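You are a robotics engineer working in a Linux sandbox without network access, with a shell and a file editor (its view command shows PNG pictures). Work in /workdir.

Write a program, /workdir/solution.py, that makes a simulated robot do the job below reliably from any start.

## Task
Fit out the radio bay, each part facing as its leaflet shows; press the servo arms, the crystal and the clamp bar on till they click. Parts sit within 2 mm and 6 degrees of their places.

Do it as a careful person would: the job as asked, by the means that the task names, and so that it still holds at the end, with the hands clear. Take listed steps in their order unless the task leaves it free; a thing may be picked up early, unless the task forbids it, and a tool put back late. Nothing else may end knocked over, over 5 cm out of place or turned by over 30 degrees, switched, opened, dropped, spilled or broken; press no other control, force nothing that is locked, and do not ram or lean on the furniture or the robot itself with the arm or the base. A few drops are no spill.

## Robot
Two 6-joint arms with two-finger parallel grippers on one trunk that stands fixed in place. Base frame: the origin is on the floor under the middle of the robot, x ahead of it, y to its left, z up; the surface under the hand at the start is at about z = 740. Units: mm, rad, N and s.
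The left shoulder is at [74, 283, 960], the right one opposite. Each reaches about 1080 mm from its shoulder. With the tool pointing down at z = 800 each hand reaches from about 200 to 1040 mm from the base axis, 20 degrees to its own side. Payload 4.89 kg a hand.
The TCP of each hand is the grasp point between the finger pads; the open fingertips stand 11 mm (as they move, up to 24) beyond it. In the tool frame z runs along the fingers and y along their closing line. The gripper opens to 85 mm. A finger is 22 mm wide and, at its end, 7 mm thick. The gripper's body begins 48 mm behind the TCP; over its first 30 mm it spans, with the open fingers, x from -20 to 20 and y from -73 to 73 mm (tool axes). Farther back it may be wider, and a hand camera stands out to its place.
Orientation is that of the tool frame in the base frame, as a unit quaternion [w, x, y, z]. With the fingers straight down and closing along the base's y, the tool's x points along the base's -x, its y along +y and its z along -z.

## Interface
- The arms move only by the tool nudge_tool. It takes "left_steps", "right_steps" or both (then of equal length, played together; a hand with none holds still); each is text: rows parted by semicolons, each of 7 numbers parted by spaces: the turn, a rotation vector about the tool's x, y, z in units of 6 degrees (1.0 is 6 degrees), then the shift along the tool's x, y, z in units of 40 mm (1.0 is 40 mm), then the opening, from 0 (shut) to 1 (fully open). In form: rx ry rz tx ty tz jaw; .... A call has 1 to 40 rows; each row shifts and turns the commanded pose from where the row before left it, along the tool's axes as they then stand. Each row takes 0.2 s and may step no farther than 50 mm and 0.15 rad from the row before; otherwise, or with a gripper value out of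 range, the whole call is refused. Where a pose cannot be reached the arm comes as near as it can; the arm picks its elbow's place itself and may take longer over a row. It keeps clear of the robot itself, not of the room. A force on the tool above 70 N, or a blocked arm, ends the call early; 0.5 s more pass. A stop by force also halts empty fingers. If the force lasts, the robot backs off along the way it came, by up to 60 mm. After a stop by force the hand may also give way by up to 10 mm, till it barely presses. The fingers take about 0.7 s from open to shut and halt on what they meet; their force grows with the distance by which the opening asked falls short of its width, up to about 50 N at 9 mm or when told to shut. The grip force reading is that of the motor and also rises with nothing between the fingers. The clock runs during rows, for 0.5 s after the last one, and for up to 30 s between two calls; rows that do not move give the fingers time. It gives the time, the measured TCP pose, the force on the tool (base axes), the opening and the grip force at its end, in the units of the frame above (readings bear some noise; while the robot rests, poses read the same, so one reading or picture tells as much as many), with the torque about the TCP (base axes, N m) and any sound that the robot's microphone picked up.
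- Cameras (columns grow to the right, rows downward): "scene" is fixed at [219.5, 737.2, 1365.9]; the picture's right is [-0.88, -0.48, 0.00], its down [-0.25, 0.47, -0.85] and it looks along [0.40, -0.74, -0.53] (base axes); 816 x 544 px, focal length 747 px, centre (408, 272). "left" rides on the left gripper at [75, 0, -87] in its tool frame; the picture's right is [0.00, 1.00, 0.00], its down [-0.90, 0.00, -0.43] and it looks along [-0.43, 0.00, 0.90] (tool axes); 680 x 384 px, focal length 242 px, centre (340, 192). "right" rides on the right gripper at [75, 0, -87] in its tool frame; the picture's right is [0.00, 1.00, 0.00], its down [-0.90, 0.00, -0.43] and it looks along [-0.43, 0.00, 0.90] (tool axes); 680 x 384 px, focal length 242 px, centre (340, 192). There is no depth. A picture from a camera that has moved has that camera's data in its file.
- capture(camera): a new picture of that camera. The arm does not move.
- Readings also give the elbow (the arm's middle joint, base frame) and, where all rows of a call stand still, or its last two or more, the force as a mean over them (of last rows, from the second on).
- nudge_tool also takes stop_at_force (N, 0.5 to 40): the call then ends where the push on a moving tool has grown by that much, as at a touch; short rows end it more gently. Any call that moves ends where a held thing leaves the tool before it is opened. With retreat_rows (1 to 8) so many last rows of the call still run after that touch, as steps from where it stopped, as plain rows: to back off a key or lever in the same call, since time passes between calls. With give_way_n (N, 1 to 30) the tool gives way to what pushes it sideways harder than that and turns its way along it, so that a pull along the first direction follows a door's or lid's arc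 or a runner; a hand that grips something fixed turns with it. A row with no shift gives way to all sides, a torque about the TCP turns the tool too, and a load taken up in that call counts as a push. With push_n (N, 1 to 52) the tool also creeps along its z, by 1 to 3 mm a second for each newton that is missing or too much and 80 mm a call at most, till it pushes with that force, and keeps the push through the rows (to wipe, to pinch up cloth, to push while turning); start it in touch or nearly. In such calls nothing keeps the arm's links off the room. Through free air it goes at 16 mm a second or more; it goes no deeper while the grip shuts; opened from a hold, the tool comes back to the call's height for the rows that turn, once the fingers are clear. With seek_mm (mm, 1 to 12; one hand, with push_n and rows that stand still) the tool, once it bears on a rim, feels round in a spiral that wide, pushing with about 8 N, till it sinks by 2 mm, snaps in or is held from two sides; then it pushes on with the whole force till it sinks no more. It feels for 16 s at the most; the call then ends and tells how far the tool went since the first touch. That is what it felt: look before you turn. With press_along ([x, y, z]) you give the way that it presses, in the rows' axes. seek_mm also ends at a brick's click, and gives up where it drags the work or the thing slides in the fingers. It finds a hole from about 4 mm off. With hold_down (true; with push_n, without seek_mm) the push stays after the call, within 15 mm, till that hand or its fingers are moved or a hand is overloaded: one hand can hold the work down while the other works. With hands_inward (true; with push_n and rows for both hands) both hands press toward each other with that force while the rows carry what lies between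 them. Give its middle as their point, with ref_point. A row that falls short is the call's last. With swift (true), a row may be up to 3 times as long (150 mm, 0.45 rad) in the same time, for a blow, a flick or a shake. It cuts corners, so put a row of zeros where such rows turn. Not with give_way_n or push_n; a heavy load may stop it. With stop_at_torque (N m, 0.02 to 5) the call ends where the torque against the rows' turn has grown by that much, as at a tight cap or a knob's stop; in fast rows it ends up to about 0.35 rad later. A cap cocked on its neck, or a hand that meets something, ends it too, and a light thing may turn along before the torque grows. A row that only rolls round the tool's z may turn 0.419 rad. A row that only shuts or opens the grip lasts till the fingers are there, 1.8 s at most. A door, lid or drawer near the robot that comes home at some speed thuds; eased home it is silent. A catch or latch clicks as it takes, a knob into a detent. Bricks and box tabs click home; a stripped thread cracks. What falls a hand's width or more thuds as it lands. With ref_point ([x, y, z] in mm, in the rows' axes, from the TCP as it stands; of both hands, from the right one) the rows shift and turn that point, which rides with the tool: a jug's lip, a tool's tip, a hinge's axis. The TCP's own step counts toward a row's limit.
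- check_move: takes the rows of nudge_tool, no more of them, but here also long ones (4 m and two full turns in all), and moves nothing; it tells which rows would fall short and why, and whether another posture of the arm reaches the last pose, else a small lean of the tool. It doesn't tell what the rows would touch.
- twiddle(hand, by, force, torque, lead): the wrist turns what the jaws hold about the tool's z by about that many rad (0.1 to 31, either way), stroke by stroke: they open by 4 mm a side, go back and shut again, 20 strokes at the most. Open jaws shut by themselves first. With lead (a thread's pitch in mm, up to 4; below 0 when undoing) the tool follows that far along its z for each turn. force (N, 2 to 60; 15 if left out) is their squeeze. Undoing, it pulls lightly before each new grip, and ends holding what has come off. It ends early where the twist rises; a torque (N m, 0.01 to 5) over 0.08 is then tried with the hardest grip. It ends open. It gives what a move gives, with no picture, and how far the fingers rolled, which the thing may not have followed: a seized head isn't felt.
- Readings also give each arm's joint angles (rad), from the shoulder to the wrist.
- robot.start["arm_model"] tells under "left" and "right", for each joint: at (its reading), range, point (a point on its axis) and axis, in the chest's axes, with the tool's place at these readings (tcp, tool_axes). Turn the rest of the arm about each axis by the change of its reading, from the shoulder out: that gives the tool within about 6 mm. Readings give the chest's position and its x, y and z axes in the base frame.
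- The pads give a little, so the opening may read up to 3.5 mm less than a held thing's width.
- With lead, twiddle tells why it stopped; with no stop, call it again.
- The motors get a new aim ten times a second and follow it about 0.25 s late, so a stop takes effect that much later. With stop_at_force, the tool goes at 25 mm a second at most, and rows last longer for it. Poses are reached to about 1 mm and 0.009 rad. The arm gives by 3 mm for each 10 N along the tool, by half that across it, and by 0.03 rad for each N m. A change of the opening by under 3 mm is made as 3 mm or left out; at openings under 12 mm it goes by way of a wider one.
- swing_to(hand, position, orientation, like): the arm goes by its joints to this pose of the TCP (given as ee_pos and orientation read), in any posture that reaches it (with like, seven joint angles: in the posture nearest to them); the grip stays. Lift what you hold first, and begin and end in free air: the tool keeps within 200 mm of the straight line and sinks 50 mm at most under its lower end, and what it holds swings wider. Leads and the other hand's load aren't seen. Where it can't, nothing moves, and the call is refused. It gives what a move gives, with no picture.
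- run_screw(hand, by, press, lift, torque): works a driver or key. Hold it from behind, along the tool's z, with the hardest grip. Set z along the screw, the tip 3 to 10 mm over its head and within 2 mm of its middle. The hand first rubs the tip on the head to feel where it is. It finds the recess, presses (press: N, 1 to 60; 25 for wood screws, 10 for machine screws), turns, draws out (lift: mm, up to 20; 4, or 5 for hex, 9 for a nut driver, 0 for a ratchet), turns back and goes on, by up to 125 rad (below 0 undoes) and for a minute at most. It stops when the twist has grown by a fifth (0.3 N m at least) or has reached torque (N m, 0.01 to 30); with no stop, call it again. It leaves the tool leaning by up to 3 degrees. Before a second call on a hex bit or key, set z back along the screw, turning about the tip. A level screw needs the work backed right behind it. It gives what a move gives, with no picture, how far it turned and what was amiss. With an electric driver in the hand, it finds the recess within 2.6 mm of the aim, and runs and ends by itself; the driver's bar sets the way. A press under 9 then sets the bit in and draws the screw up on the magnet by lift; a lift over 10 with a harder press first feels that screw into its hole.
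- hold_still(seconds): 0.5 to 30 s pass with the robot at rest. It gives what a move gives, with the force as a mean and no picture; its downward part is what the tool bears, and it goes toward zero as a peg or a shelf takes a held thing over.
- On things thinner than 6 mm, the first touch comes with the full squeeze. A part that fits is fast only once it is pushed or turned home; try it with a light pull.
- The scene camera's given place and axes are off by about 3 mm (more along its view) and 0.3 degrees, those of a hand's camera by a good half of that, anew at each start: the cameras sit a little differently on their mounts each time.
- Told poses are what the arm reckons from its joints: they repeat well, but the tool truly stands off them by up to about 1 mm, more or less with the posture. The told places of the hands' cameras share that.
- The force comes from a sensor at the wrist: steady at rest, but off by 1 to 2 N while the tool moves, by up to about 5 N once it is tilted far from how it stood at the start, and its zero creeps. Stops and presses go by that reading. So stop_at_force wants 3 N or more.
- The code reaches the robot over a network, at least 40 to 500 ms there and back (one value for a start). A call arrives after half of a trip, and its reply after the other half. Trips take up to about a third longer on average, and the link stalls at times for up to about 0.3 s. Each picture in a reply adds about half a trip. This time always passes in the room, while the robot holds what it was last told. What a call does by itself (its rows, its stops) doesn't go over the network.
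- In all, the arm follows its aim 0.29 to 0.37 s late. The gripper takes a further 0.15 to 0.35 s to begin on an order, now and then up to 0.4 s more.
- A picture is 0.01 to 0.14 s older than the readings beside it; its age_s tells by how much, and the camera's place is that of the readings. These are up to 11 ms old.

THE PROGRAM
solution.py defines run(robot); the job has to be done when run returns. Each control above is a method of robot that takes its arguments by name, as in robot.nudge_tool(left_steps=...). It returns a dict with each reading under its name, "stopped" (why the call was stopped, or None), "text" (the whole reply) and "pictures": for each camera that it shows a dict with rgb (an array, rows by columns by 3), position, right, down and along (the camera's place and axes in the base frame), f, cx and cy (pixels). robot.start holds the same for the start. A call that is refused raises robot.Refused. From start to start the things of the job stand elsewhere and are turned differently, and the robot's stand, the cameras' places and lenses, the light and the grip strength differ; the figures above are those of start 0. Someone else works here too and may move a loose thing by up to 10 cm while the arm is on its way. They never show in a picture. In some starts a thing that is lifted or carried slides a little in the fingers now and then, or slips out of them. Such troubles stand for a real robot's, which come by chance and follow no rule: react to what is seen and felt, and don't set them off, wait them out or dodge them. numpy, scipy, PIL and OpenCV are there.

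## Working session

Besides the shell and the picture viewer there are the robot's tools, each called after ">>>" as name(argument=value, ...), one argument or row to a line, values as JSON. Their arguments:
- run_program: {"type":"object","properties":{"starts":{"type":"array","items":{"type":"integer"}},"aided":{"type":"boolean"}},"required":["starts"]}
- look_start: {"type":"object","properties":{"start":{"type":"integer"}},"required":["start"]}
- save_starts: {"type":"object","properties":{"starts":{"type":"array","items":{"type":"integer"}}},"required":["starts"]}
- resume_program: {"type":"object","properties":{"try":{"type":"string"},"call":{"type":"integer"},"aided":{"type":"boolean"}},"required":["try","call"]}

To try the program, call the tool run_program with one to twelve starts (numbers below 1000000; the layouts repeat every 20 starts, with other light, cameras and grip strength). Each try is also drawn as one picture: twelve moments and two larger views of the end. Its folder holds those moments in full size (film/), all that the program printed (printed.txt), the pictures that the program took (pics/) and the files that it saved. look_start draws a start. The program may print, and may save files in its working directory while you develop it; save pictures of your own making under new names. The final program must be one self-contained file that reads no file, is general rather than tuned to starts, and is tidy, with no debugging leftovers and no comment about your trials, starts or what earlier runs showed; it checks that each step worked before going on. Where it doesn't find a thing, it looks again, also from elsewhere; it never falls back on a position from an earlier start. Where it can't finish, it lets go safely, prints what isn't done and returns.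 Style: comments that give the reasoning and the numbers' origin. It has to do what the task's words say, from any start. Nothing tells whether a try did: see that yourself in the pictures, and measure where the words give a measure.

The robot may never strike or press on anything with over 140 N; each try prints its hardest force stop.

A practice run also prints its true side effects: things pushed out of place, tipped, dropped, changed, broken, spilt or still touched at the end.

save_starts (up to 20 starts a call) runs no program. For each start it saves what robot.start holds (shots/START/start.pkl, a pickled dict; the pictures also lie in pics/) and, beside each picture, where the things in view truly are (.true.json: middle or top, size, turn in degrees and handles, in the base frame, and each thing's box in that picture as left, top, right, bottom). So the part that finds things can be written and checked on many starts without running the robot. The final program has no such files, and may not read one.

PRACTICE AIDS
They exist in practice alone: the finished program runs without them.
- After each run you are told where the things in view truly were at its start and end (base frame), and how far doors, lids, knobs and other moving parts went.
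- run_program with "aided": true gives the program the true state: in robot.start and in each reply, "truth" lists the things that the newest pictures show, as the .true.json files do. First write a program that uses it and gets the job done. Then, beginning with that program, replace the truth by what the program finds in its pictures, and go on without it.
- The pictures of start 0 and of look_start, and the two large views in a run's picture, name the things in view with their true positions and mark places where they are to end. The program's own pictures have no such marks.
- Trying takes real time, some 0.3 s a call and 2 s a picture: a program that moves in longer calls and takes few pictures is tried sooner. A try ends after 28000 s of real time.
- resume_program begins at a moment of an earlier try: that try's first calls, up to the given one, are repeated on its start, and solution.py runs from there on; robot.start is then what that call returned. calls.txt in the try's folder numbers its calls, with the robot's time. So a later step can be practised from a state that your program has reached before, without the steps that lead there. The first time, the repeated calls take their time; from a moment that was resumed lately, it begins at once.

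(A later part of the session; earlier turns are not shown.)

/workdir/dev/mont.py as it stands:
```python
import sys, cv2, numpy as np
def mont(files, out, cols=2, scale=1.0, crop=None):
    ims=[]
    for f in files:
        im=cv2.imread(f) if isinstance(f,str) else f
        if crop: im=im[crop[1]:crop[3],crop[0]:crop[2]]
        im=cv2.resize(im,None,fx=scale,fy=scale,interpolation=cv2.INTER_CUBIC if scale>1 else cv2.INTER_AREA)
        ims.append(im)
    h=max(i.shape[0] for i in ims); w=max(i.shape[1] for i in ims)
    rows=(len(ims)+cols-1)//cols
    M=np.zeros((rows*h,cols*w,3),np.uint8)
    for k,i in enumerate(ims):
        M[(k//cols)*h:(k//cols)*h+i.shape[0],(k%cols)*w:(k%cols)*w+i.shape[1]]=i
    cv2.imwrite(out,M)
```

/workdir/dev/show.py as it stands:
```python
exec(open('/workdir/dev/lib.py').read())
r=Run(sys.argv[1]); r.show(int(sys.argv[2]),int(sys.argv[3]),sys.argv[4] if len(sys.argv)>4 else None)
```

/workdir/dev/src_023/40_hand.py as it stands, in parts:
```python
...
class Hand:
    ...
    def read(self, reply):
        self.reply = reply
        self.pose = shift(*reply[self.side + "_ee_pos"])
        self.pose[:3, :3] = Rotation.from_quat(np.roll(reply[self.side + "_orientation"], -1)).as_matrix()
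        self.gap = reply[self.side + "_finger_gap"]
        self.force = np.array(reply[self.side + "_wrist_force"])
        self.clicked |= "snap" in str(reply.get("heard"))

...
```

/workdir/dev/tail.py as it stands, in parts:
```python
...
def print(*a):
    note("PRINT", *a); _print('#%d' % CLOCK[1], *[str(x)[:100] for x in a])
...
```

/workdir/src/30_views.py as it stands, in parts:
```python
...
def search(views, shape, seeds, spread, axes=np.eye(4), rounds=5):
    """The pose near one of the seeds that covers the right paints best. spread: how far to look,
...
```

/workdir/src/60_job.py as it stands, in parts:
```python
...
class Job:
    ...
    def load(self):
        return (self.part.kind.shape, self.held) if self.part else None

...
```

>>> run_program(
  starts=[289,272,257,258,259,260,263,264],
  aided=true,
)

```text
start 289: the program ran to its end; ended at 731 s after 394 calls; force stops 0; side effects: none; picture: runs/025_start289/film.png
truly, at the start (base frame, mm): radio bay middle [690.0, 102.0, 781.0], turned -89.0 degrees; standard servo middle [575.0, 474.0, 762.0], turned 8.0 degrees; standard servo middle [420.0, 355.0, 762.0], turned 138.0 degrees; standard servo middle [419.0, 134.0, 762.0], turned -5.0 degrees; radio receiver middle [569.0, 8.0, 750.0], turned 72.0 degrees; receiver pack middle [388.0, -2.0, 754.0], turned 159.0 degrees; servo arm middle [537.0, 271.0, 765.0], turned -96.0 degrees; servo arm middle [534.0, 236.0, 765.0], turned -96.0 degrees; servo arm middle [531.0, 201.0, 765.0], turned -96.0 degrees; receiver crystal middle [586.0, 209.0, 748.0], turned -6.0 degrees; clamp bar middle [521.0, 107.0, 762.0], turned -96.0 degrees; small parts board middle [529.0, 189.0, 752.0], turned -96.0 degrees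; green scrap tray middle [600.0, -260.0, 757.0], turned -90.0 degrees; leaflet middle [886.0, 127.0, 873.0], turned -88.0 degrees
truly, at the end (base frame, mm): radio bay middle [690.0, 103.0, 781.0], turned -89.0 degrees; standard servo middle [690.0, 46.0, 779.0], turned 91.0 degrees; standard servo middle [691.0, 0.0, 779.0], turned -89.0 degrees; standard servo middle [691.0, 90.0, 779.0], turned -89.0 degrees; radio receiver middle [690.0, 141.0, 792.0], turned -89.0 degrees; receiver pack middle [690.0, 200.0, 796.0], turned 91.0 degrees; servo arm middle [701.0, 90.0, 802.0], turned -89.0 degrees; servo arm middle [680.0, 45.0, 802.0], turned -90.0 degrees; servo arm middle [701.0, 1.0, 802.0], turned -89.0 degrees; receiver crystal middle [678.0, 141.0, 805.0], turned -89.0 degrees; clamp bar middle [689.0, 199.0, 816.0], turned -90.0 degrees; spinner cone middle [640.0, -490.0, 894.0], turned -90.0 degrees; broken propeller middle [640.0, -483.0, 859.0], turned -90.0 degrees; drive plate middle [640.0, -490.0, 850.0], turned -90.0 degrees; motor test stand middle [640.0, -490.0, 818.0], turned -90.0 degrees; green scrap tray middle [600.0, -260.0, 757.0], turned -90.0 degrees
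#23 Trouble with a servo: the left hand was stopped: stopped in row 11 (left hand): the held thing left 
#56 Trouble with a servo: the servo has slipped.
#108 Trouble with a servo: the left hand was stopped: stopped in row 4 (left hand): the held thing left t
#393 The radio bay is fitted out.

start 272: the program ran to its end; ended at 486 s after 263 calls; force stops 0; side effects: none; picture: runs/025_start272/film.png
truly, at the start (base frame, mm): radio bay middle [647.0, -104.0, 781.0], turned -93.0 degrees; standard servo middle [556.0, 220.0, 762.0], turned 83.0 degrees; standard servo middle [637.0, 231.0, 762.0], turned -100.0 degrees; standard servo middle [571.0, 137.0, 762.0], turned -97.0 degrees; radio receiver middle [440.0, -218.0, 750.0], turned -148.0 degrees; receiver pack middle [501.0, -86.0, 754.0], turned -39.0 degrees; servo arm middle [461.0, 163.0, 765.0], turned -84.0 degrees; servo arm middle [465.0, 128.0, 765.0], turned -84.0 degrees; servo arm middle [469.0, 93.0, 765.0], turned -84.0 degrees; receiver crystal middle [504.0, 138.0, 751.0], turned -101.0 degrees; clamp bar middle [479.0, -1.0, 762.0], turned -84.0 degrees; green scrap tray middle [600.0, -360.0, 757.0], turned -90.0 degrees; small parts board middle [470.0, 81.0, 752.0], turned -84.0 degrees; leaflet middle [874.0, -26.0, 873.0], turned -86.0 degrees; spinner cone middle [640.0, -590.0, 894.0], turned -90.0 degrees; broken propeller middle [640.0, -583.0, 859.0], turned -90.0 degrees
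truly, at the end (base frame, mm): radio bay middle [647.0, -104.0, 781.0], turned -93.0 degrees; standard servo middle [643.0, -206.0, 779.0], turned -93.0 degrees; standard servo middle [645.0, -161.0, 779.0], turned 87.0 degrees; standard servo middle [647.0, -116.0, 779.0], turned -93.0 degrees; radio receiver middle [649.0, -67.0, 792.0], turned -93.0 degrees; receiver pack middle [651.0, -8.0, 796.0], turned -93.0 degrees; servo arm middle [657.0, -117.0, 802.0], turned -92.0 degrees; servo arm middle [635.0, -161.0, 802.0], turned -93.0 degrees; servo arm middle [653.0, -206.0, 802.0], turned -94.0 degrees; receiver crystal middle [637.0, -66.0, 805.0], turned -94.0 degrees; clamp bar middle [651.0, -7.0, 816.0], turned -93.0 degrees; broken propeller middle [640.0, -583.0, 859.0], turned -90.0 degrees; green scrap tray middle [600.0, -360.0, 757.0], turned -90.0 degrees; motor test stand middle [640.0, -590.0, 818.0], turned -90.0 degrees
#262 The radio bay is fitted out.

start 257: the program ran to its end; ended at 530 s after 273 calls; force stops 0; side effects: none; picture: runs/025_start257/film.png
truly, at the start (base frame, mm): radio bay middle [729.0, 111.0, 781.0], turned -84.0 degrees; standard servo middle [739.0, 319.0, 762.0], turned 88.0 degrees; standard servo middle [606.0, 220.0, 762.0], turned -22.0 degrees; standard servo middle [489.0, 191.0, 762.0], turned -76.0 degrees; radio receiver middle [663.0, -200.0, 750.0], turned 172.0 degrees; receiver pack middle [782.0, -106.0, 754.0], turned 170.0 degrees; servo arm middle [528.0, 109.0, 765.0], turned -97.0 degrees; servo arm middle [524.0, 74.0, 765.0], turned -97.0 degrees; servo arm middle [520.0, 39.0, 765.0], turned -97.0 degrees; receiver crystal middle [619.0, 31.0, 743.0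], turned 162.0 degrees; clamp bar middle [509.0, -55.0, 762.0], turned -97.0 degrees; green scrap tray middle [650.0, -310.0, 757.0], turned -90.0 degrees; spinner cone middle [690.0, -540.0, 894.0], turned -90.0 degrees; broken propeller middle [690.0, -533.0, 859.0], turned -90.0 degrees; drive plate middle [690.0, -540.0, 850.0], turned -90.0 degrees; motor test stand middle [690.0, -540.0, 818.0], turned -90.0 degrees
truly, at the end (base frame, mm): radio bay middle [727.0, 111.0, 781.0], turned -83.0 degrees; standard servo middle [740.0, 10.0, 779.0], turned -83.0 degrees; standard servo middle [734.0, 54.0, 779.0], turned 97.0 degrees; standard servo middle [729.0, 99.0, 779.0], turned -83.0 degrees; radio receiver middle [723.0, 149.0, 792.0], turned -83.0 degrees; receiver pack middle [715.0, 207.0, 796.0], turned 96.0 degrees; servo arm middle [739.0, 100.0, 802.0], turned -83.0 degrees; servo arm middle [724.0, 53.0, 802.0], turned -84.0 degrees; servo arm middle [750.0, 11.0, 802.0], turned -82.0 degrees; receiver crystal middle [711.0, 147.0, 805.0], turned 97.0 degrees; clamp bar middle [715.0, 207.0, 816.0], turned -83.0 degrees; broken propeller middle [690.0, -533.0, 859.0], turned -90.0 degrees; motor test stand middle [690.0, -540.0, 818.0], turned -90.0 degrees; green scrap tray middle [650.0, -310.0, 757.0], turned -90.0 degrees
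#272 The radio bay is fitted out.

start 258: the program ran to its end; ended at 493 s after 257 calls; force stops 0; side effects: none; picture: runs/025_start258/film.png
truly, at the start (base frame, mm): radio bay middle [705.0, 107.0, 781.0], turned -90.0 degrees; standard servo middle [541.0, 332.0, 762.0], turned 84.0 degrees; standard servo middle [391.0, 121.0, 762.0], turned -19.0 degrees; standard servo middle [526.0, 225.0, 762.0], turned 153.0 degrees; radio receiver middle [679.0, -174.0, 750.0], turned 90.0 degrees; receiver pack middle [627.0, -105.0, 754.0], turned -122.0 degrees; servo arm middle [510.0, 155.0, 765.0], turned -90.0 degrees; servo arm middle [510.0, 120.0, 765.0], turned -90.0 degrees; servo arm middle [510.0, 85.0, 765.0], turned -90.0 degrees; receiver crystal middle [611.0, 19.0, 743.0], turned 9.0 degrees; clamp bar middle [510.0, -10.0, 762.0], turned -90.0 degrees; green scrap tray middle [600.0, -310.0, 757.0], turned -90.0 degrees; leaflet middle [890.0, 153.0, 873.0], turned -90.0 degrees; spinner cone middle [640.0, -540.0, 894.0], turned -90.0 degrees; small parts board middle [510.0, 72.0, 752.0], turned -90.0 degrees; broken propeller middle [640.0, -533.0, 859.0], turned -90.0 degrees
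truly, at the end (base frame, mm): radio bay middle [705.0, 107.0, 781.0], turned -90.0 degrees; standard servo middle [706.0, 95.0, 779.0], turned -90.0 degrees; standard servo middle [706.0, 5.0, 779.0], turned -90.0 degrees; standard servo middle [706.0, 50.0, 779.0], turned 91.0 degrees; radio receiver middle [706.0, 145.0, 792.0], turned -90.0 degrees; receiver pack middle [705.0, 204.0, 796.0], turned -90.0 degrees; servo arm middle [716.0, 95.0, 802.0], turned -90.0 degrees; servo arm middle [696.0, 50.0, 802.0], turned -89.0 degrees; servo arm middle [716.0, 5.0, 802.0], turned -90.0 degrees; receiver crystal middle [694.0, 145.0, 805.0], turned 91.0 degrees; clamp bar middle [705.0, 204.0, 816.0], turned -90.0 degrees; spinner cone middle [640.0, -540.0, 894.0], turned -90.0 degrees; broken propeller middle [640.0, -533.0, 859.0], turned -90.0 degrees; drive plate middle [640.0, -540.0, 850.0], turned -90.0 degrees; motor test stand middle [640.0, -540.0, 818.0], turned -90.0 degrees; green scrap tray middle [600.0, -310.0, 757.0], turned -90.0 degrees
#256 The radio bay is fitted out.

start 259: the program ran to its end; ended at 1096 s after 453 calls; force stops 0; side effects: none; picture: runs/025_start259/film.png
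truly, at the start (base frame, mm): radio bay middle [678.0, -94.0, 781.0], turned -95.0 degrees; standard servo middle [746.0, 212.0, 762.0], turned -162.0 degrees; standard servo middle [549.0, 226.0, 762.0], turned -153.0 degrees; standard servo middle [656.0, 148.0, 762.0], turned 157.0 degrees; receiver pack middle [486.0, -248.0, 754.0], turned -73.0 degrees; servo arm middle [506.0, -11.0, 765.0], turned -88.0 degrees; servo arm middle [507.0, -46.0, 765.0], turned -88.0 degrees; servo arm middle [509.0, -81.0, 765.0], turned -88.0 degrees; receiver crystal middle [517.0, 94.0, 743.0], turned -67.0 degrees; clamp bar middle [512.0, -176.0, 762.0], turned -88.0 degrees; green scrap tray middle [600.0, -460.0, 757.0], turned -90.0 degrees; spinner cone middle [640.0, -690.0, 894.0], turned -90.0 degrees; broken propeller middle [640.0, -683.0, 859.0], turned -90.0 degrees; drive plate middle [640.0, -690.0, 850.0], turned -90.0 degrees; motor test stand middle [640.0, -690.0, 818.0], turned -90.0 degrees; small parts board middle [509.0, -94.0, 752.0], turned -88.0 degrees
truly, at the end (base frame, mm): radio bay middle [678.0, -94.0, 781.0], turned -95.0 degrees; standard servo middle [669.0, -195.0, 779.0], turned -95.0 degrees; standard servo middle [677.0, -105.0, 779.0], turned -95.0 degrees; standard servo middle [673.0, -151.0, 779.0], turned 84.0 degrees; radio receiver middle [681.0, -56.0, 792.0], turned -95.0 degrees; receiver pack middle [687.0, 3.0, 796.0], turned -95.0 degrees; servo arm middle [687.0, -106.0, 802.0], turned -95.0 degrees; servo arm middle [663.0, -150.0, 802.0], turned -96.0 degrees; servo arm middle [679.0, -196.0, 802.0], turned -95.0 degrees; receiver crystal middle [669.0, -55.0, 805.0], turned -95.0 degrees; clamp bar middle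 [687.0, 3.0, 816.0], turned -95.0 degrees; green scrap tray middle [600.0, -460.0, 757.0], turned -90.0 degrees; spinner cone middle [640.0, -690.0, 894.0], turned -90.0 degrees; broken propeller middle [640.0, -683.0, 859.0], turned -90.0 degrees; folded blue t-shirt middle [570.0, 643.0, 771.0], turned -89.0 degrees; drive plate middle [640.0, -690.0, 850.0], turned -90.0 degrees
#22 Trouble with a servo: the right hand was stopped: stopped in row 9 (right hand): the held thing left
#46 Trouble with a servo: the left hand was stopped: stopped in row 14 (left hand): the held thing left 
#109 Trouble with a servo: the right hand was stopped: stopped in row 3 (right hand): the held thing left
#344 Trouble with a crystal: the left hand was stopped: stopped in row 11 (left hand): the held thing lef
#452 The radio bay is fitted out.

start 260: the program ran to its end; ended at 520 s after 268 calls; force stops 0; side effects: none; picture: runs/025_start260/film.png
truly, at the start (base frame, mm): radio bay middle [734.0, 41.0, 781.0], turned -94.0 degrees; standard servo middle [649.0, 327.0, 762.0], turned 139.0 degrees; standard servo middle [723.0, 224.0, 762.0], turned 127.0 degrees; standard servo middle [734.0, 358.0, 762.0], turned 69.0 degrees; radio receiver middle [768.0, -197.0, 750.0], turned 164.0 degrees; receiver pack middle [594.0, -80.0, 754.0], turned 112.0 degrees; servo arm middle [525.0, 161.0, 765.0], turned -75.0 degrees; servo arm middle [535.0, 127.0, 765.0], turned -75.0 degrees; servo arm middle [544.0, 93.0, 765.0], turned -75.0 degrees; receiver crystal middle [613.0, 234.0, 743.0], turned 99.0 degrees; clamp bar middle [569.0, 1.0, 762.0], turned -75.0 degrees; small parts board middle [547.0, 81.0, 752.0], turned -75.0 degrees; green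 scrap tray middle [650.0, -310.0, 757.0], turned -90.0 degrees; spinner cone middle [690.0, -540.0, 894.0], turned -90.0 degrees; broken propeller middle [690.0, -533.0, 859.0], turned -90.0 degrees; drive plate middle [690.0, -540.0, 850.0], turned -90.0 degrees
truly, at the end (base frame, mm): radio bay middle [734.0, 41.0, 781.0], turned -94.0 degrees; standard servo middle [728.0, -61.0, 779.0], turned -93.0 degrees; standard servo middle [731.0, -16.0, 779.0], turned 86.0 degrees; standard servo middle [733.0, 29.0, 779.0], turned -94.0 degrees; radio receiver middle [737.0, 79.0, 792.0], turned -94.0 degrees; receiver pack middle [740.0, 138.0, 796.0], turned 86.0 degrees; servo arm middle [743.0, 28.0, 802.0], turned -94.0 degrees; servo arm middle [721.0, -15.0, 802.0], turned -94.0 degrees; servo arm middle [738.0, -61.0, 802.0], turned -94.0 degrees; receiver crystal middle [725.0, 80.0, 805.0], turned 86.0 degrees; clamp bar middle [740.0, 138.0, 816.0], turned -93.0 degrees; spinner cone middle [690.0, -540.0, 894.0], turned -90.0 degrees; broken propeller middle [690.0, -533.0, 859.0], turned -90.0 degrees; drive plate middle [690.0, -540.0, 850.0], turned -90.0 degrees; motor test stand middle [690.0, -540.0, 818.0], turned -90.0 degrees; green scrap tray middle [650.0, -310.0, 757.0], turned -90.0 degrees
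#267 The radio bay is fitted out.

start 263: the program ran to its end; ended at 480 s after 271 calls; force stops 0; side effects: none; picture: runs/025_start263/film.png
truly, at the start (base frame, mm): radio bay middle [657.0, 22.0, 781.0], turned -88.0 degrees; standard servo middle [432.0, 176.0, 762.0], turned 133.0 degrees; standard servo middle [544.0, 213.0, 762.0], turned -133.0 degrees; standard servo middle [675.0, 294.0, 762.0], turned 88.0 degrees; radio receiver middle [654.0, -179.0, 750.0], turned 51.0 degrees; receiver pack middle [383.0, -66.0, 754.0], turned -160.0 degrees; servo arm middle [526.0, 111.0, 765.0], turned -89.0 degrees; servo arm middle [527.0, 76.0, 765.0], turned -89.0 degrees; servo arm middle [527.0, 41.0, 765.0], turned -89.0 degrees; receiver crystal middle [783.0, -217.0, 743.0], turned 135.0 degrees; clamp bar middle [528.0, -54.0, 762.0], turned -89.0 degrees; green scrap tray middle [600.0, -360.0, 757.0], turned -90.0 degrees; small parts board middle [527.0, 29.0, 752.0], turned -89.0 degrees; spinner cone middle [640.0, -590.0, 894.0], turned -90.0 degrees; broken propeller middle [640.0, -583.0, 859.0], turned -90.0 degrees; drive plate middle [640.0, -590.0, 850.0], turned -90.0 degrees
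truly, at the end (base frame, mm): radio bay middle [657.0, 22.0, 781.0], turned -88.0 degrees; standard servo middle [661.0, -80.0, 779.0], turned -88.0 degrees; standard servo middle [658.0, 10.0, 779.0], turned -88.0 degrees; standard servo middle [659.0, -35.0, 779.0], turned 92.0 degrees; radio receiver middle [656.0, 60.0, 792.0], turned -88.0 degrees; receiver pack middle [654.0, 119.0, 796.0], turned -88.0 degrees; servo arm middle [668.0, 10.0, 802.0], turned -89.0 degrees; servo arm middle [649.0, -35.0, 802.0], turned -89.0 degrees; servo arm middle [671.0, -80.0, 802.0], turned -88.0 degrees; receiver crystal middle [644.0, 60.0, 805.0], turned 91.0 degrees; clamp bar middle [654.0, 119.0, 816.0], turned -88.0 degrees; broken propeller middle [640.0, -583.0, 859.0], turned -90.0 degrees; green scrap tray middle [600.0, -360.0, 757.0], turned -90.0 degrees; motor test stand middle [640.0, -590.0, 818.0], turned -90.0 degrees
#270 The radio bay is fitted out.

start 264: the program ran to its end; ended at 613 s after 287 calls; force stops 0; side effects: none; picture: runs/025_start264/film.png
truly, at the start (base frame, mm): radio bay middle [713.0, -64.0, 781.0], turned -92.0 degrees; standard servo middle [673.0, 240.0, 762.0], turned 23.0 degrees; standard servo middle [669.0, 128.0, 762.0], turned -116.0 degrees; standard servo middle [876.0, 182.0, 762.0], turned 89.0 degrees; radio receiver middle [550.0, -328.0, 750.0], turned 78.0 degrees; receiver pack middle [556.0, -255.0, 754.0], turned -1.0 degrees; servo arm middle [513.0, -3.0, 765.0], turned -69.0 degrees; servo arm middle [526.0, -36.0, 765.0], turned -69.0 degrees; servo arm middle [538.0, -68.0, 765.0], turned -69.0 degrees; receiver crystal middle [635.0, -364.0, 743.0], turned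 141.0 degrees; clamp bar middle [573.0, -157.0, 762.0], turned -69.0 degrees; small parts board middle [543.0, -80.0, 752.0], turned -69.0 degrees; green scrap tray middle [650.0, -460.0, 757.0], turned -90.0 degrees; leaflet middle [918.0, -80.0, 873.0], turned -84.0 degrees
truly, at the end (base frame, mm): radio bay middle [713.0, -64.0, 781.0], turned -92.0 degrees; standard servo middle [713.0, -76.0, 779.0], turned -93.0 degrees; standard servo middle [711.0, -121.0, 779.0], turned 87.0 degrees; standard servo middle [709.0, -166.0, 779.0], turned -92.0 degrees; radio receiver middle [715.0, -25.0, 792.0], turned -93.0 degrees; receiver pack middle [717.0, 33.0, 796.0], turned 87.0 degrees; servo arm middle [723.0, -76.0, 802.0], turned -92.0 degrees; servo arm middle [701.0, -120.0, 802.0], turned -93.0 degrees; servo arm middle [719.0, -166.0, 802.0], turned -92.0 degrees; receiver crystal middle [703.0, -25.0, 805.0], turned 87.0 degrees; clamp bar middle [717.0, 33.0, 816.0], turned -92.0 degrees; green scrap tray middle [650.0, -460.0, 757.0], turned -90.0 degrees; folded blue t-shirt middle [620.0, 643.0, 771.0], turned -89.0 degrees; broken propeller middle [690.0, -683.0, 859.0], turned -90.0 degrees; folded blue t-shirt middle [623.0, 647.0, 750.0], turned -91.0 degrees; motor test stand middle [690.0, -690.0, 818.0], turned -90.0 degrees
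#286 The radio bay is fitted out.
```

```bash
cd /workdir; for s in 289 259; do echo == $s; grep -v " trial \|propped\| held \| bay \[" runs/025_start$s/notes.txt | cut -c1-150 | grep "PRINT\|plan\|SLOW\|real\|detour" ; done | grep -v "servo arm\|receiver\|pack\|clamp"; grep -h real runs/025_*/notes.txt
```

```text
== 289
#13 22s plan servo left True 32.00 [574.82 473.3  740.  ] [-0.  0. -1.] [0. 0. 0.]
#13 22s SLOW 86.17
#38 91s plan servo left True 32.00 [420.19 354.86 740.  ] [ 0. -0. -1.] [0. 0. 0.]
#56 133s PRINT Trouble with a servo: the servo has slipped.
#99 199s plan servo left True 32.00 [ 500.58 -101.57  740.  ] [-0. -0. -1.] [0. 0. 0.]
#147 277s plan servo left True 32.00 [418.54 134.24 740.  ] [ 0. -0. -1.] [0. 0. 0.]
#167 322s plan servo left True 32.00 [604.35 355.63 740.  ] [-0.  0. -1.] [0. 0. 0.]
#186 363s plan servo right True 32.00 [ 506.35 -103.99  740.  ] [ 0.  0. -1.] [0. 0. 0.]
#307 568s plan crystal left False 25.20 [592.35 200.56 744.28] [ 0.12 -0.46 -0.88] [520. -40. 740.]
#321 614s plan crystal left True 25.20 [520. -40. 740.] [ 0.  0. -1.] [0. 0. 0.]
#393 730s PRINT The radio bay is fitted out.
#393 730s real 688.46 longest [86.17 14]
== 259
#13 26s plan servo right True 32.00 [657.4  147.12 740.  ] [ 0. -0. -1.] [0. 0. 0.]
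#13 26s SLOW 44.57
#37 89s plan servo left True 32.00 [746.59 211.5  740.  ] [-0. -0. -1.] [0. 0. 0.]
#85 185s plan servo left False 65.80 [693.16  14.92 792.13] [ 0.02  0.5  -0.87] [380. 120. 740.]
#85 185s SLOW 91.52
#99 270s plan servo right True 32.00 [380. 120. 740.] [ 0.  0. -1.] [0. 0. 0.]
#148 366s plan servo left True 32.00 [549.79 225.01 740.  ] [-0. -0. -1.] [0. 0. 0.]
#167 414s plan servo right True 32.00 [658.94  97.8  740.  ] [ 0. -0. -1.] [0. 0. 0.]
#187 460s plan servo left False 49.20 [380.73 116.72 750.1 ] [ 0. -0. -1.] [379.46 142.49 750.1 ]
#202 512s plan servo left False 65.80 [379.46 142.49 750.1 ] [-0.02  0.71 -0.71] [380. 120. 740.]
#215 557s plan servo right True 32.00 [380. 120. 740.] [ 0.  0. -1.] [0. 0. 0.]
#335 798s plan crystal left False 25.20 [521.54  82.64 743.55] [ 0.26 -0.66 -0.71] [520. 120. 740.]
#336 804s detour 0.10
#359 861s plan crystal left False 19.10 [695.56 115.83 762.8 ] [-0.45 -0.55 -0.71] [651.94 151.94 746.6 ]
#373 915s plan crystal left False 19.10 [651.94 151.94 746.6 ] [-0.5  -0.5  -0.71] [660. 160. 740.]
#386 958s plan crystal left True 25.20 [660. 160. 740.] [ 0.  0. -1.] [0. 0. 0.]
#452 1096s PRINT The radio bay is fitted out.
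#452 1096s real 922.87 longest [91.52 86]
#272 530s real 513.91 longest [59.10 14]
#256 492s real 522.93 longest [103.54 14]
#452 1096s real 922.87 longest [91.52 86]
#267 520s real 541.06 longest [90.50 14]
#270 480s real 473.13 longest [64.91 14]
#286 613s real 557.20 longest [52.87 14]
#262 486s real 490.51 longest [56.27 14]
#393 730s real 688.46 longest [86.17 14]
```

View /workdir/runs/025_start259/film.png

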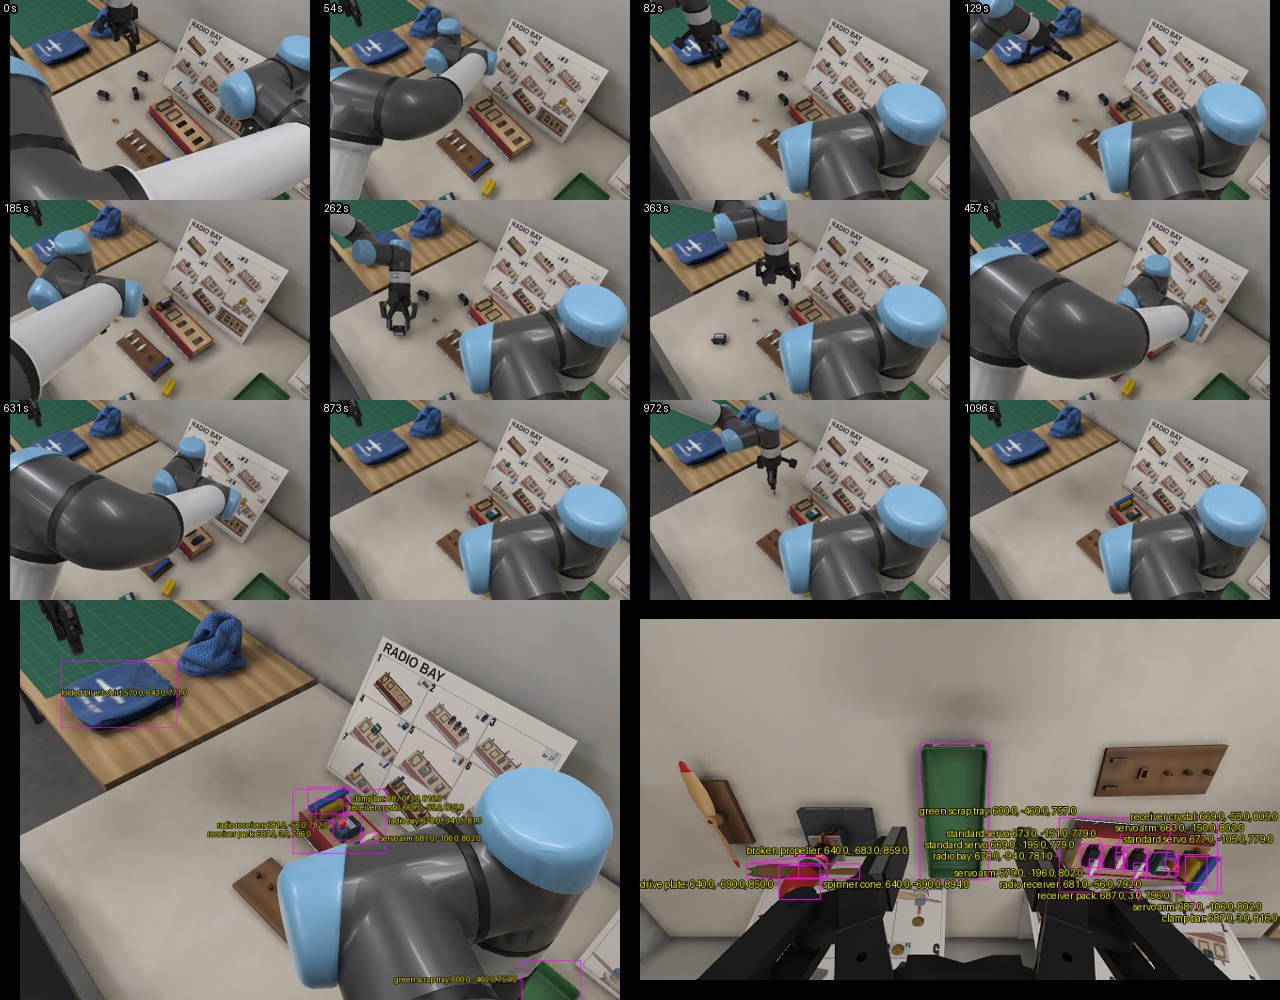

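```bash
cd /workdir && export OMP_NUM_THREADS=1 OPENBLAS_NUM_THREADS=1 && cat > dev/t34.py <<'E'
exec(open('/workdir/dev/lib.py').read())
import re
for d in sorted(glob.glob('runs/01[2459]_*')+glob.glob('runs/02[5-9]_*')):
    try: notes=open(d+'/notes.txt').read().split('\n')
    except: continue
    out=[]; kind=None; last=None
    for l in notes:
        if ' plan ' in l:
            if last is not None and last>1.5: out.append('%s %.0f'%(kind,last))
            kind=re.search(r'plan ([a-z ]+?) (left|right)',l).group(1); last=None
        elif ' held [' in l:
            m=re.search(r'\] \[([^\]]*)\]',l); last=float(m.group(1).split()[2])
        elif 'PRINT' in l and ('held thing' in l or 'slipped' in l):
            i=int(l.split()[0][1:]); 
            if 'log' not in out: pass
            st,log=pickle.load(open(d+'/log.pkl','rb'))
            k=max(k for k in range(i+1) if log[k][0]!='capture' and (log[k][2].get('stopped') or 'slipped' in l and k<=i-0)) if 'slipped' not in l else i
            side='left' if 'left_steps' in log[k][1] else 'right'
            out.append('LOST %s #%d z%.0f gap %s%s'%(kind,k,log[k][2][side+'_ee_pos'][2],[round(log[q][2].get(side+'_finger_gap',-1)) for q in range(k-1,k+2)],' after %.0f'%last if last and last>1.5 else '')); last=None
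    if out: print(d[5:],out)
E
timeout 550 python dev/t34.py; python dev/show.py start289 18 26 servo| grep -v "trial\|propp" | cut -c1-150;python dev/show.py start289 43 58 servo| grep -v "trial\|propp"| cut -c1-150
```

```text
014_start207 ['servo 3', 'LOST crystal #212 z873 gap [14, 0, 23]', 'pack 2']
014_start212 ['LOST servo #41 z887 gap [20, 0, 30]', 'servo 5', 'LOST crystal #290 z868 gap [14, 0, 23]']
18 look l true [575.0, 474.0, 762.0] yaw 8.0 tilt 0 intool [ 0.81  0.05 64.7 ]
       #18 60s sight servo [0.83 0.32] [ 0.14 -0.34 -0.   -0.    0.    0.1 ]
19 l rows 4 {'stop_at_': 6} -> [575.2 473.8 791.3] F [-0.4 -0.9  0.9] gap 31.6 
20 l rows 1 {} -> [575.2 473.8 791.4] F [-0.3 -1.1  0.9] gap 20.1 
21 look l true [575.0, 474.0, 762.0] yaw 8.0 tilt 0 intool [-0.23  0.25 29.4 ]
       #21 64s held [0.73] [0.12 0.24 0.04] [0.01 0.09 0.04]
22 l rows 4 {} -> [575.3 473.8 806.5] F [ 0.1 -0.8 -0.5] gap 20.1 
23 l rows 26 {} -> [618.  330.1 886.5] F [-0.3 -0.1  0.2] gap 0.0  11 (left hand): the held thing left the tool; the commanded pose is now the measure
       #23 69s HEARD thud
       #23 69s PRINT Trouble with a servo: the left hand was stopped: stopped in row 11 (left hand): the held thing left the tool; the commanded pose 
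24 l rows 1 {} -> [618.1 330.1 886.4] F [-0.1 -0.5  0.5] gap 30.1 
25 l rows 3 {} -> [618.3 329.9 916.2] F [ 0.2 -0.7  0. ] gap 30.1 
43 look l true [420.0, 355.0, 762.0] yaw 138.0 tilt 0 intool [ 0.41 -0.12 65.  ]
       #43 107s sight servo [0.82 0.33] [-0.01 -0.13 -0.   -0.   -0.    0.02]
44 l rows 4 {'stop_at_': 6} -> [420.3 354.8 791.6] F [ 0.2 -1.3  0.8] gap 31.6 
45 l rows 1 {} -> [420.2 354.7 791.7] F [ 0.  -0.6  0.8] gap 20.1 
46 look l true [421.0, 355.0, 762.0] yaw 138.0 tilt 0 intool [ 0.63  0.4  29.7 ]
       #46 111s held [0.65] [-0.07  0.17  0.02] [ 0.02 -0.04 -0.06]
47 l rows 4 {} -> [420.1 354.6 807. ] F [ 0.1 -0.9 -0.2] gap 20.1 
48 l rows 27 {} -> [689.8  89.9 887. ] F [-0.3 -0.4 -0.1] gap 17.7 
49 look l true [690.0, 90.0, 849.0] yaw -90.0 tilt 6 intool [-0.35  0.1  38.  ]
       #49 119s held [0.19 0.53 0.54 0.55] [0.   0.51 8.17] [ 0.12  0.15 -0.13]
       #49 119s bay [0.82] [-0.13 -0.02 -0.   -0.    0.   -0.14]
50 l rows 3 {'stop_at_': 6} -> [689.9  90.1 848.7] F [ 0.1 -0.1 -0.2] gap 17.7 
51 look l true [690.0, 90.0, 811.0] yaw -90.0 tilt 6 intool [-0.25 -0.1  37.7 ]
       #51 122s held [0.28 0.46 0.47 0.47] [0.02 0.57 8.37] [ 0.1   0.13 -0.15]
       #51 122s bay [0.83] [-0.41  0.18  0.    0.    0.    0.02]
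52 l rows 3 {'stop_at_': 6} -> [689.8  90.  845.6] F [ 0.  -0.4  0.4] gap 17.7 
53 l rows 11 {'stop_at_': 10, 'give_way': 2} -> [690.3  90.  841. ] F [-0.7  0.1  1.6] gap 17.7  5 (left hand): the force on the tool changed by as mu
54 look l true [690.0, 90.0, 803.0] yaw -90.0 tilt 6 intool [ 0.22  0.   38.  ]
       #54 126s held [0.25 0.26 0.45 0.46] [-0.05  0.62  8.52] [ 0.13  0.09 -0.15]
       #54 126s bay [0.84] [-0.09 -0.09  0.    0.    0.   -0.03]
       #54 126s in? [ 0.02  0.32 23.56  0.09 -0.14  0.24] [-0.7  0.1  1.6]
55 l rows 4 {'push_n': 10, 'seek_mm': 4} -> [689.9  91.1 821. ] F [-0.5 -1.2  1.9] gap 5.6  4 (left hand): it sank and bears again, or is held from tw
56 look l true [690.0, 91.0, 779.0] yaw -89.0 tilt 0 intool [ 0.91  0.24 41.99]
       #56 133s PRINT Trouble with a servo: the servo has slipped.
57 l rows 11 {} -> [ 500.5 -100.8  895.1] F [-0.1 -0.2 -0.1] gap 5.6 Traceback (most recent call last):
  File "/workdir/dev/t34.py", line 19, in <module>
    out.append('LOST %s #%d z%.0f gap %s%s'%(kind,k,log[k][2][side+'_ee_pos'][2],[round(log[q][2].get(side+'_finger_gap',-1)) for q in range(k-1,k+2)],' after %.0f'%last if last and last>1.5 else '')); last=None
                                                    ~~~~~~~~~^^^^^^^^^^^^^^^^
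KeyError: 'right_ee_pos'
```

```bash
cd /workdir; ls; wc -l src/*; cat dev/build.sh; cat dev/tail.py
```

```text
__pycache__
dev
pics
runs
shots
solution.py
src
start0
  193 src/10_geometry.py
  174 src/20_models.py
  255 src/30_views.py
  207 src/35_finding.py
  142 src/40_hand.py
  261 src/50_planning.py
  505 src/60_job.py
 1737 total
#!/bin/bash
# usage: build.sh tail.py [tail2.py]  -> solution.py = src/* + tails
cd /workdir; cat src/[0-9]*.py "$@" > solution.py; python -m py_compile solution.py && wc -l solution.py


# ---- development only
import pickle, time, sys
np.set_printoptions(precision=2, suppress=True, linewidth=220)
CLOCK = [0.0, 0]; NOTES = []
def note(*a):
    def f(x):
        if isinstance(x, (float, np.floating)): return "%.2f" % x
        if isinstance(x, (list, tuple)): return "[" + " ".join(f(v) for v in x) + "]"
        return str(x)
    NOTES.append(" ".join(["#%d %.0fs" % (CLOCK[1], CLOCK[0])] + [f(x) for x in a]))
_print = print
def print(*a):
    note("PRINT", *a); _print('#%d' % CLOCK[1], *[str(x)[:100] for x in a])
JOB, SNAP = [], {}
NAMES_ = {id(v): k for k, v in list(globals().items()) if isinstance(v, (Shape, Kind))}
def snapshot(j, by):
    m = j.move
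    return dict(by=by, bay=j.bay, found=[p.found for p in j.places], loose=[(NAMES_[id(p.kind)], p.pose.copy()) for p in j.loose],
        fixtures=[(NAMES_[id(a)], b) for a, b in j.fixtures], part=j.loose.index(j.part) if j.part in j.loose else None,
        held=None if j.held is None else j.held.copy(), gripped=j.gripped,
        move=m and dict(grasp=m.grasp, gap=m.gap, goal=m.goal, final=m.final, width=m.hold and m.hold.width), mount=j.hand.mount, white=j.hand.white)
_init = Job.__init__
def _hook(s, robot): _init(s, robot); JOB.append(s)
Job.__init__ = _hook
BEGUN, LAST, LONGEST = time.time(), [time.time()], [0.0, 0]
class Watchdog(BaseException): pass
def _watched(f):
    def g(*a, **k):
        if time.time() - LAST[0] > 600 or time.time() - BEGUN > 3300: raise Watchdog("watchdog")
        return f(*a, **k)
    return g
is_clear, quality = _watched(is_clear), _watched(quality)
class Recorder:
    def __init__(s, robot): s.robot, s.start, s.log, s.Refused = robot, robot.start, [], robot.Refused
    def __getattr__(s, name):
        def call(**kw):
            if time.time() - LAST[0] > LONGEST[0]: LONGEST[:] = time.time() - LAST[0], len(s.log)
            if time.time() - LAST[0] > 40: note("SLOW", time.time() - LAST[0])
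            r = getattr(s.robot, name)(**kw); LAST[0] = time.time()
            if name == "capture" and JOB: SNAP[len(s.log)] = snapshot(JOB[0], sys._getframe(2).f_code.co_name)
            CLOCK[0] = r.get("t", CLOCK[0])
            q = dict(r)
            if q.get("pictures"): q["pictures"] = {k: dict(p, rgb=cv2.imencode(".png", p["rgb"])[1]) for k, p in q["pictures"].items()}
            s.log.append((name, kw, q)); CLOCK[1] = len(s.log) - 1
            if r.get("heard"): note("HEARD", r["heard"])
            return r
        return call
_run = run
def run(robot):
    rec = Recorder(robot)
    try: _run(rec)
    except Watchdog:
        import traceback; _print("WATCHDOG", [f.name for f in traceback.extract_tb(sys.exc_info()[2])])
    finally:
        note("real", time.time() - BEGUN, "longest", LONGEST)
        pickle.dump((robot.start, rec.log), open("log.pkl", "wb")); pickle.dump(SNAP, open("snap.pkl", "wb")); open("notes.txt", "w").write("\n".join(NOTES) + "\n")
```

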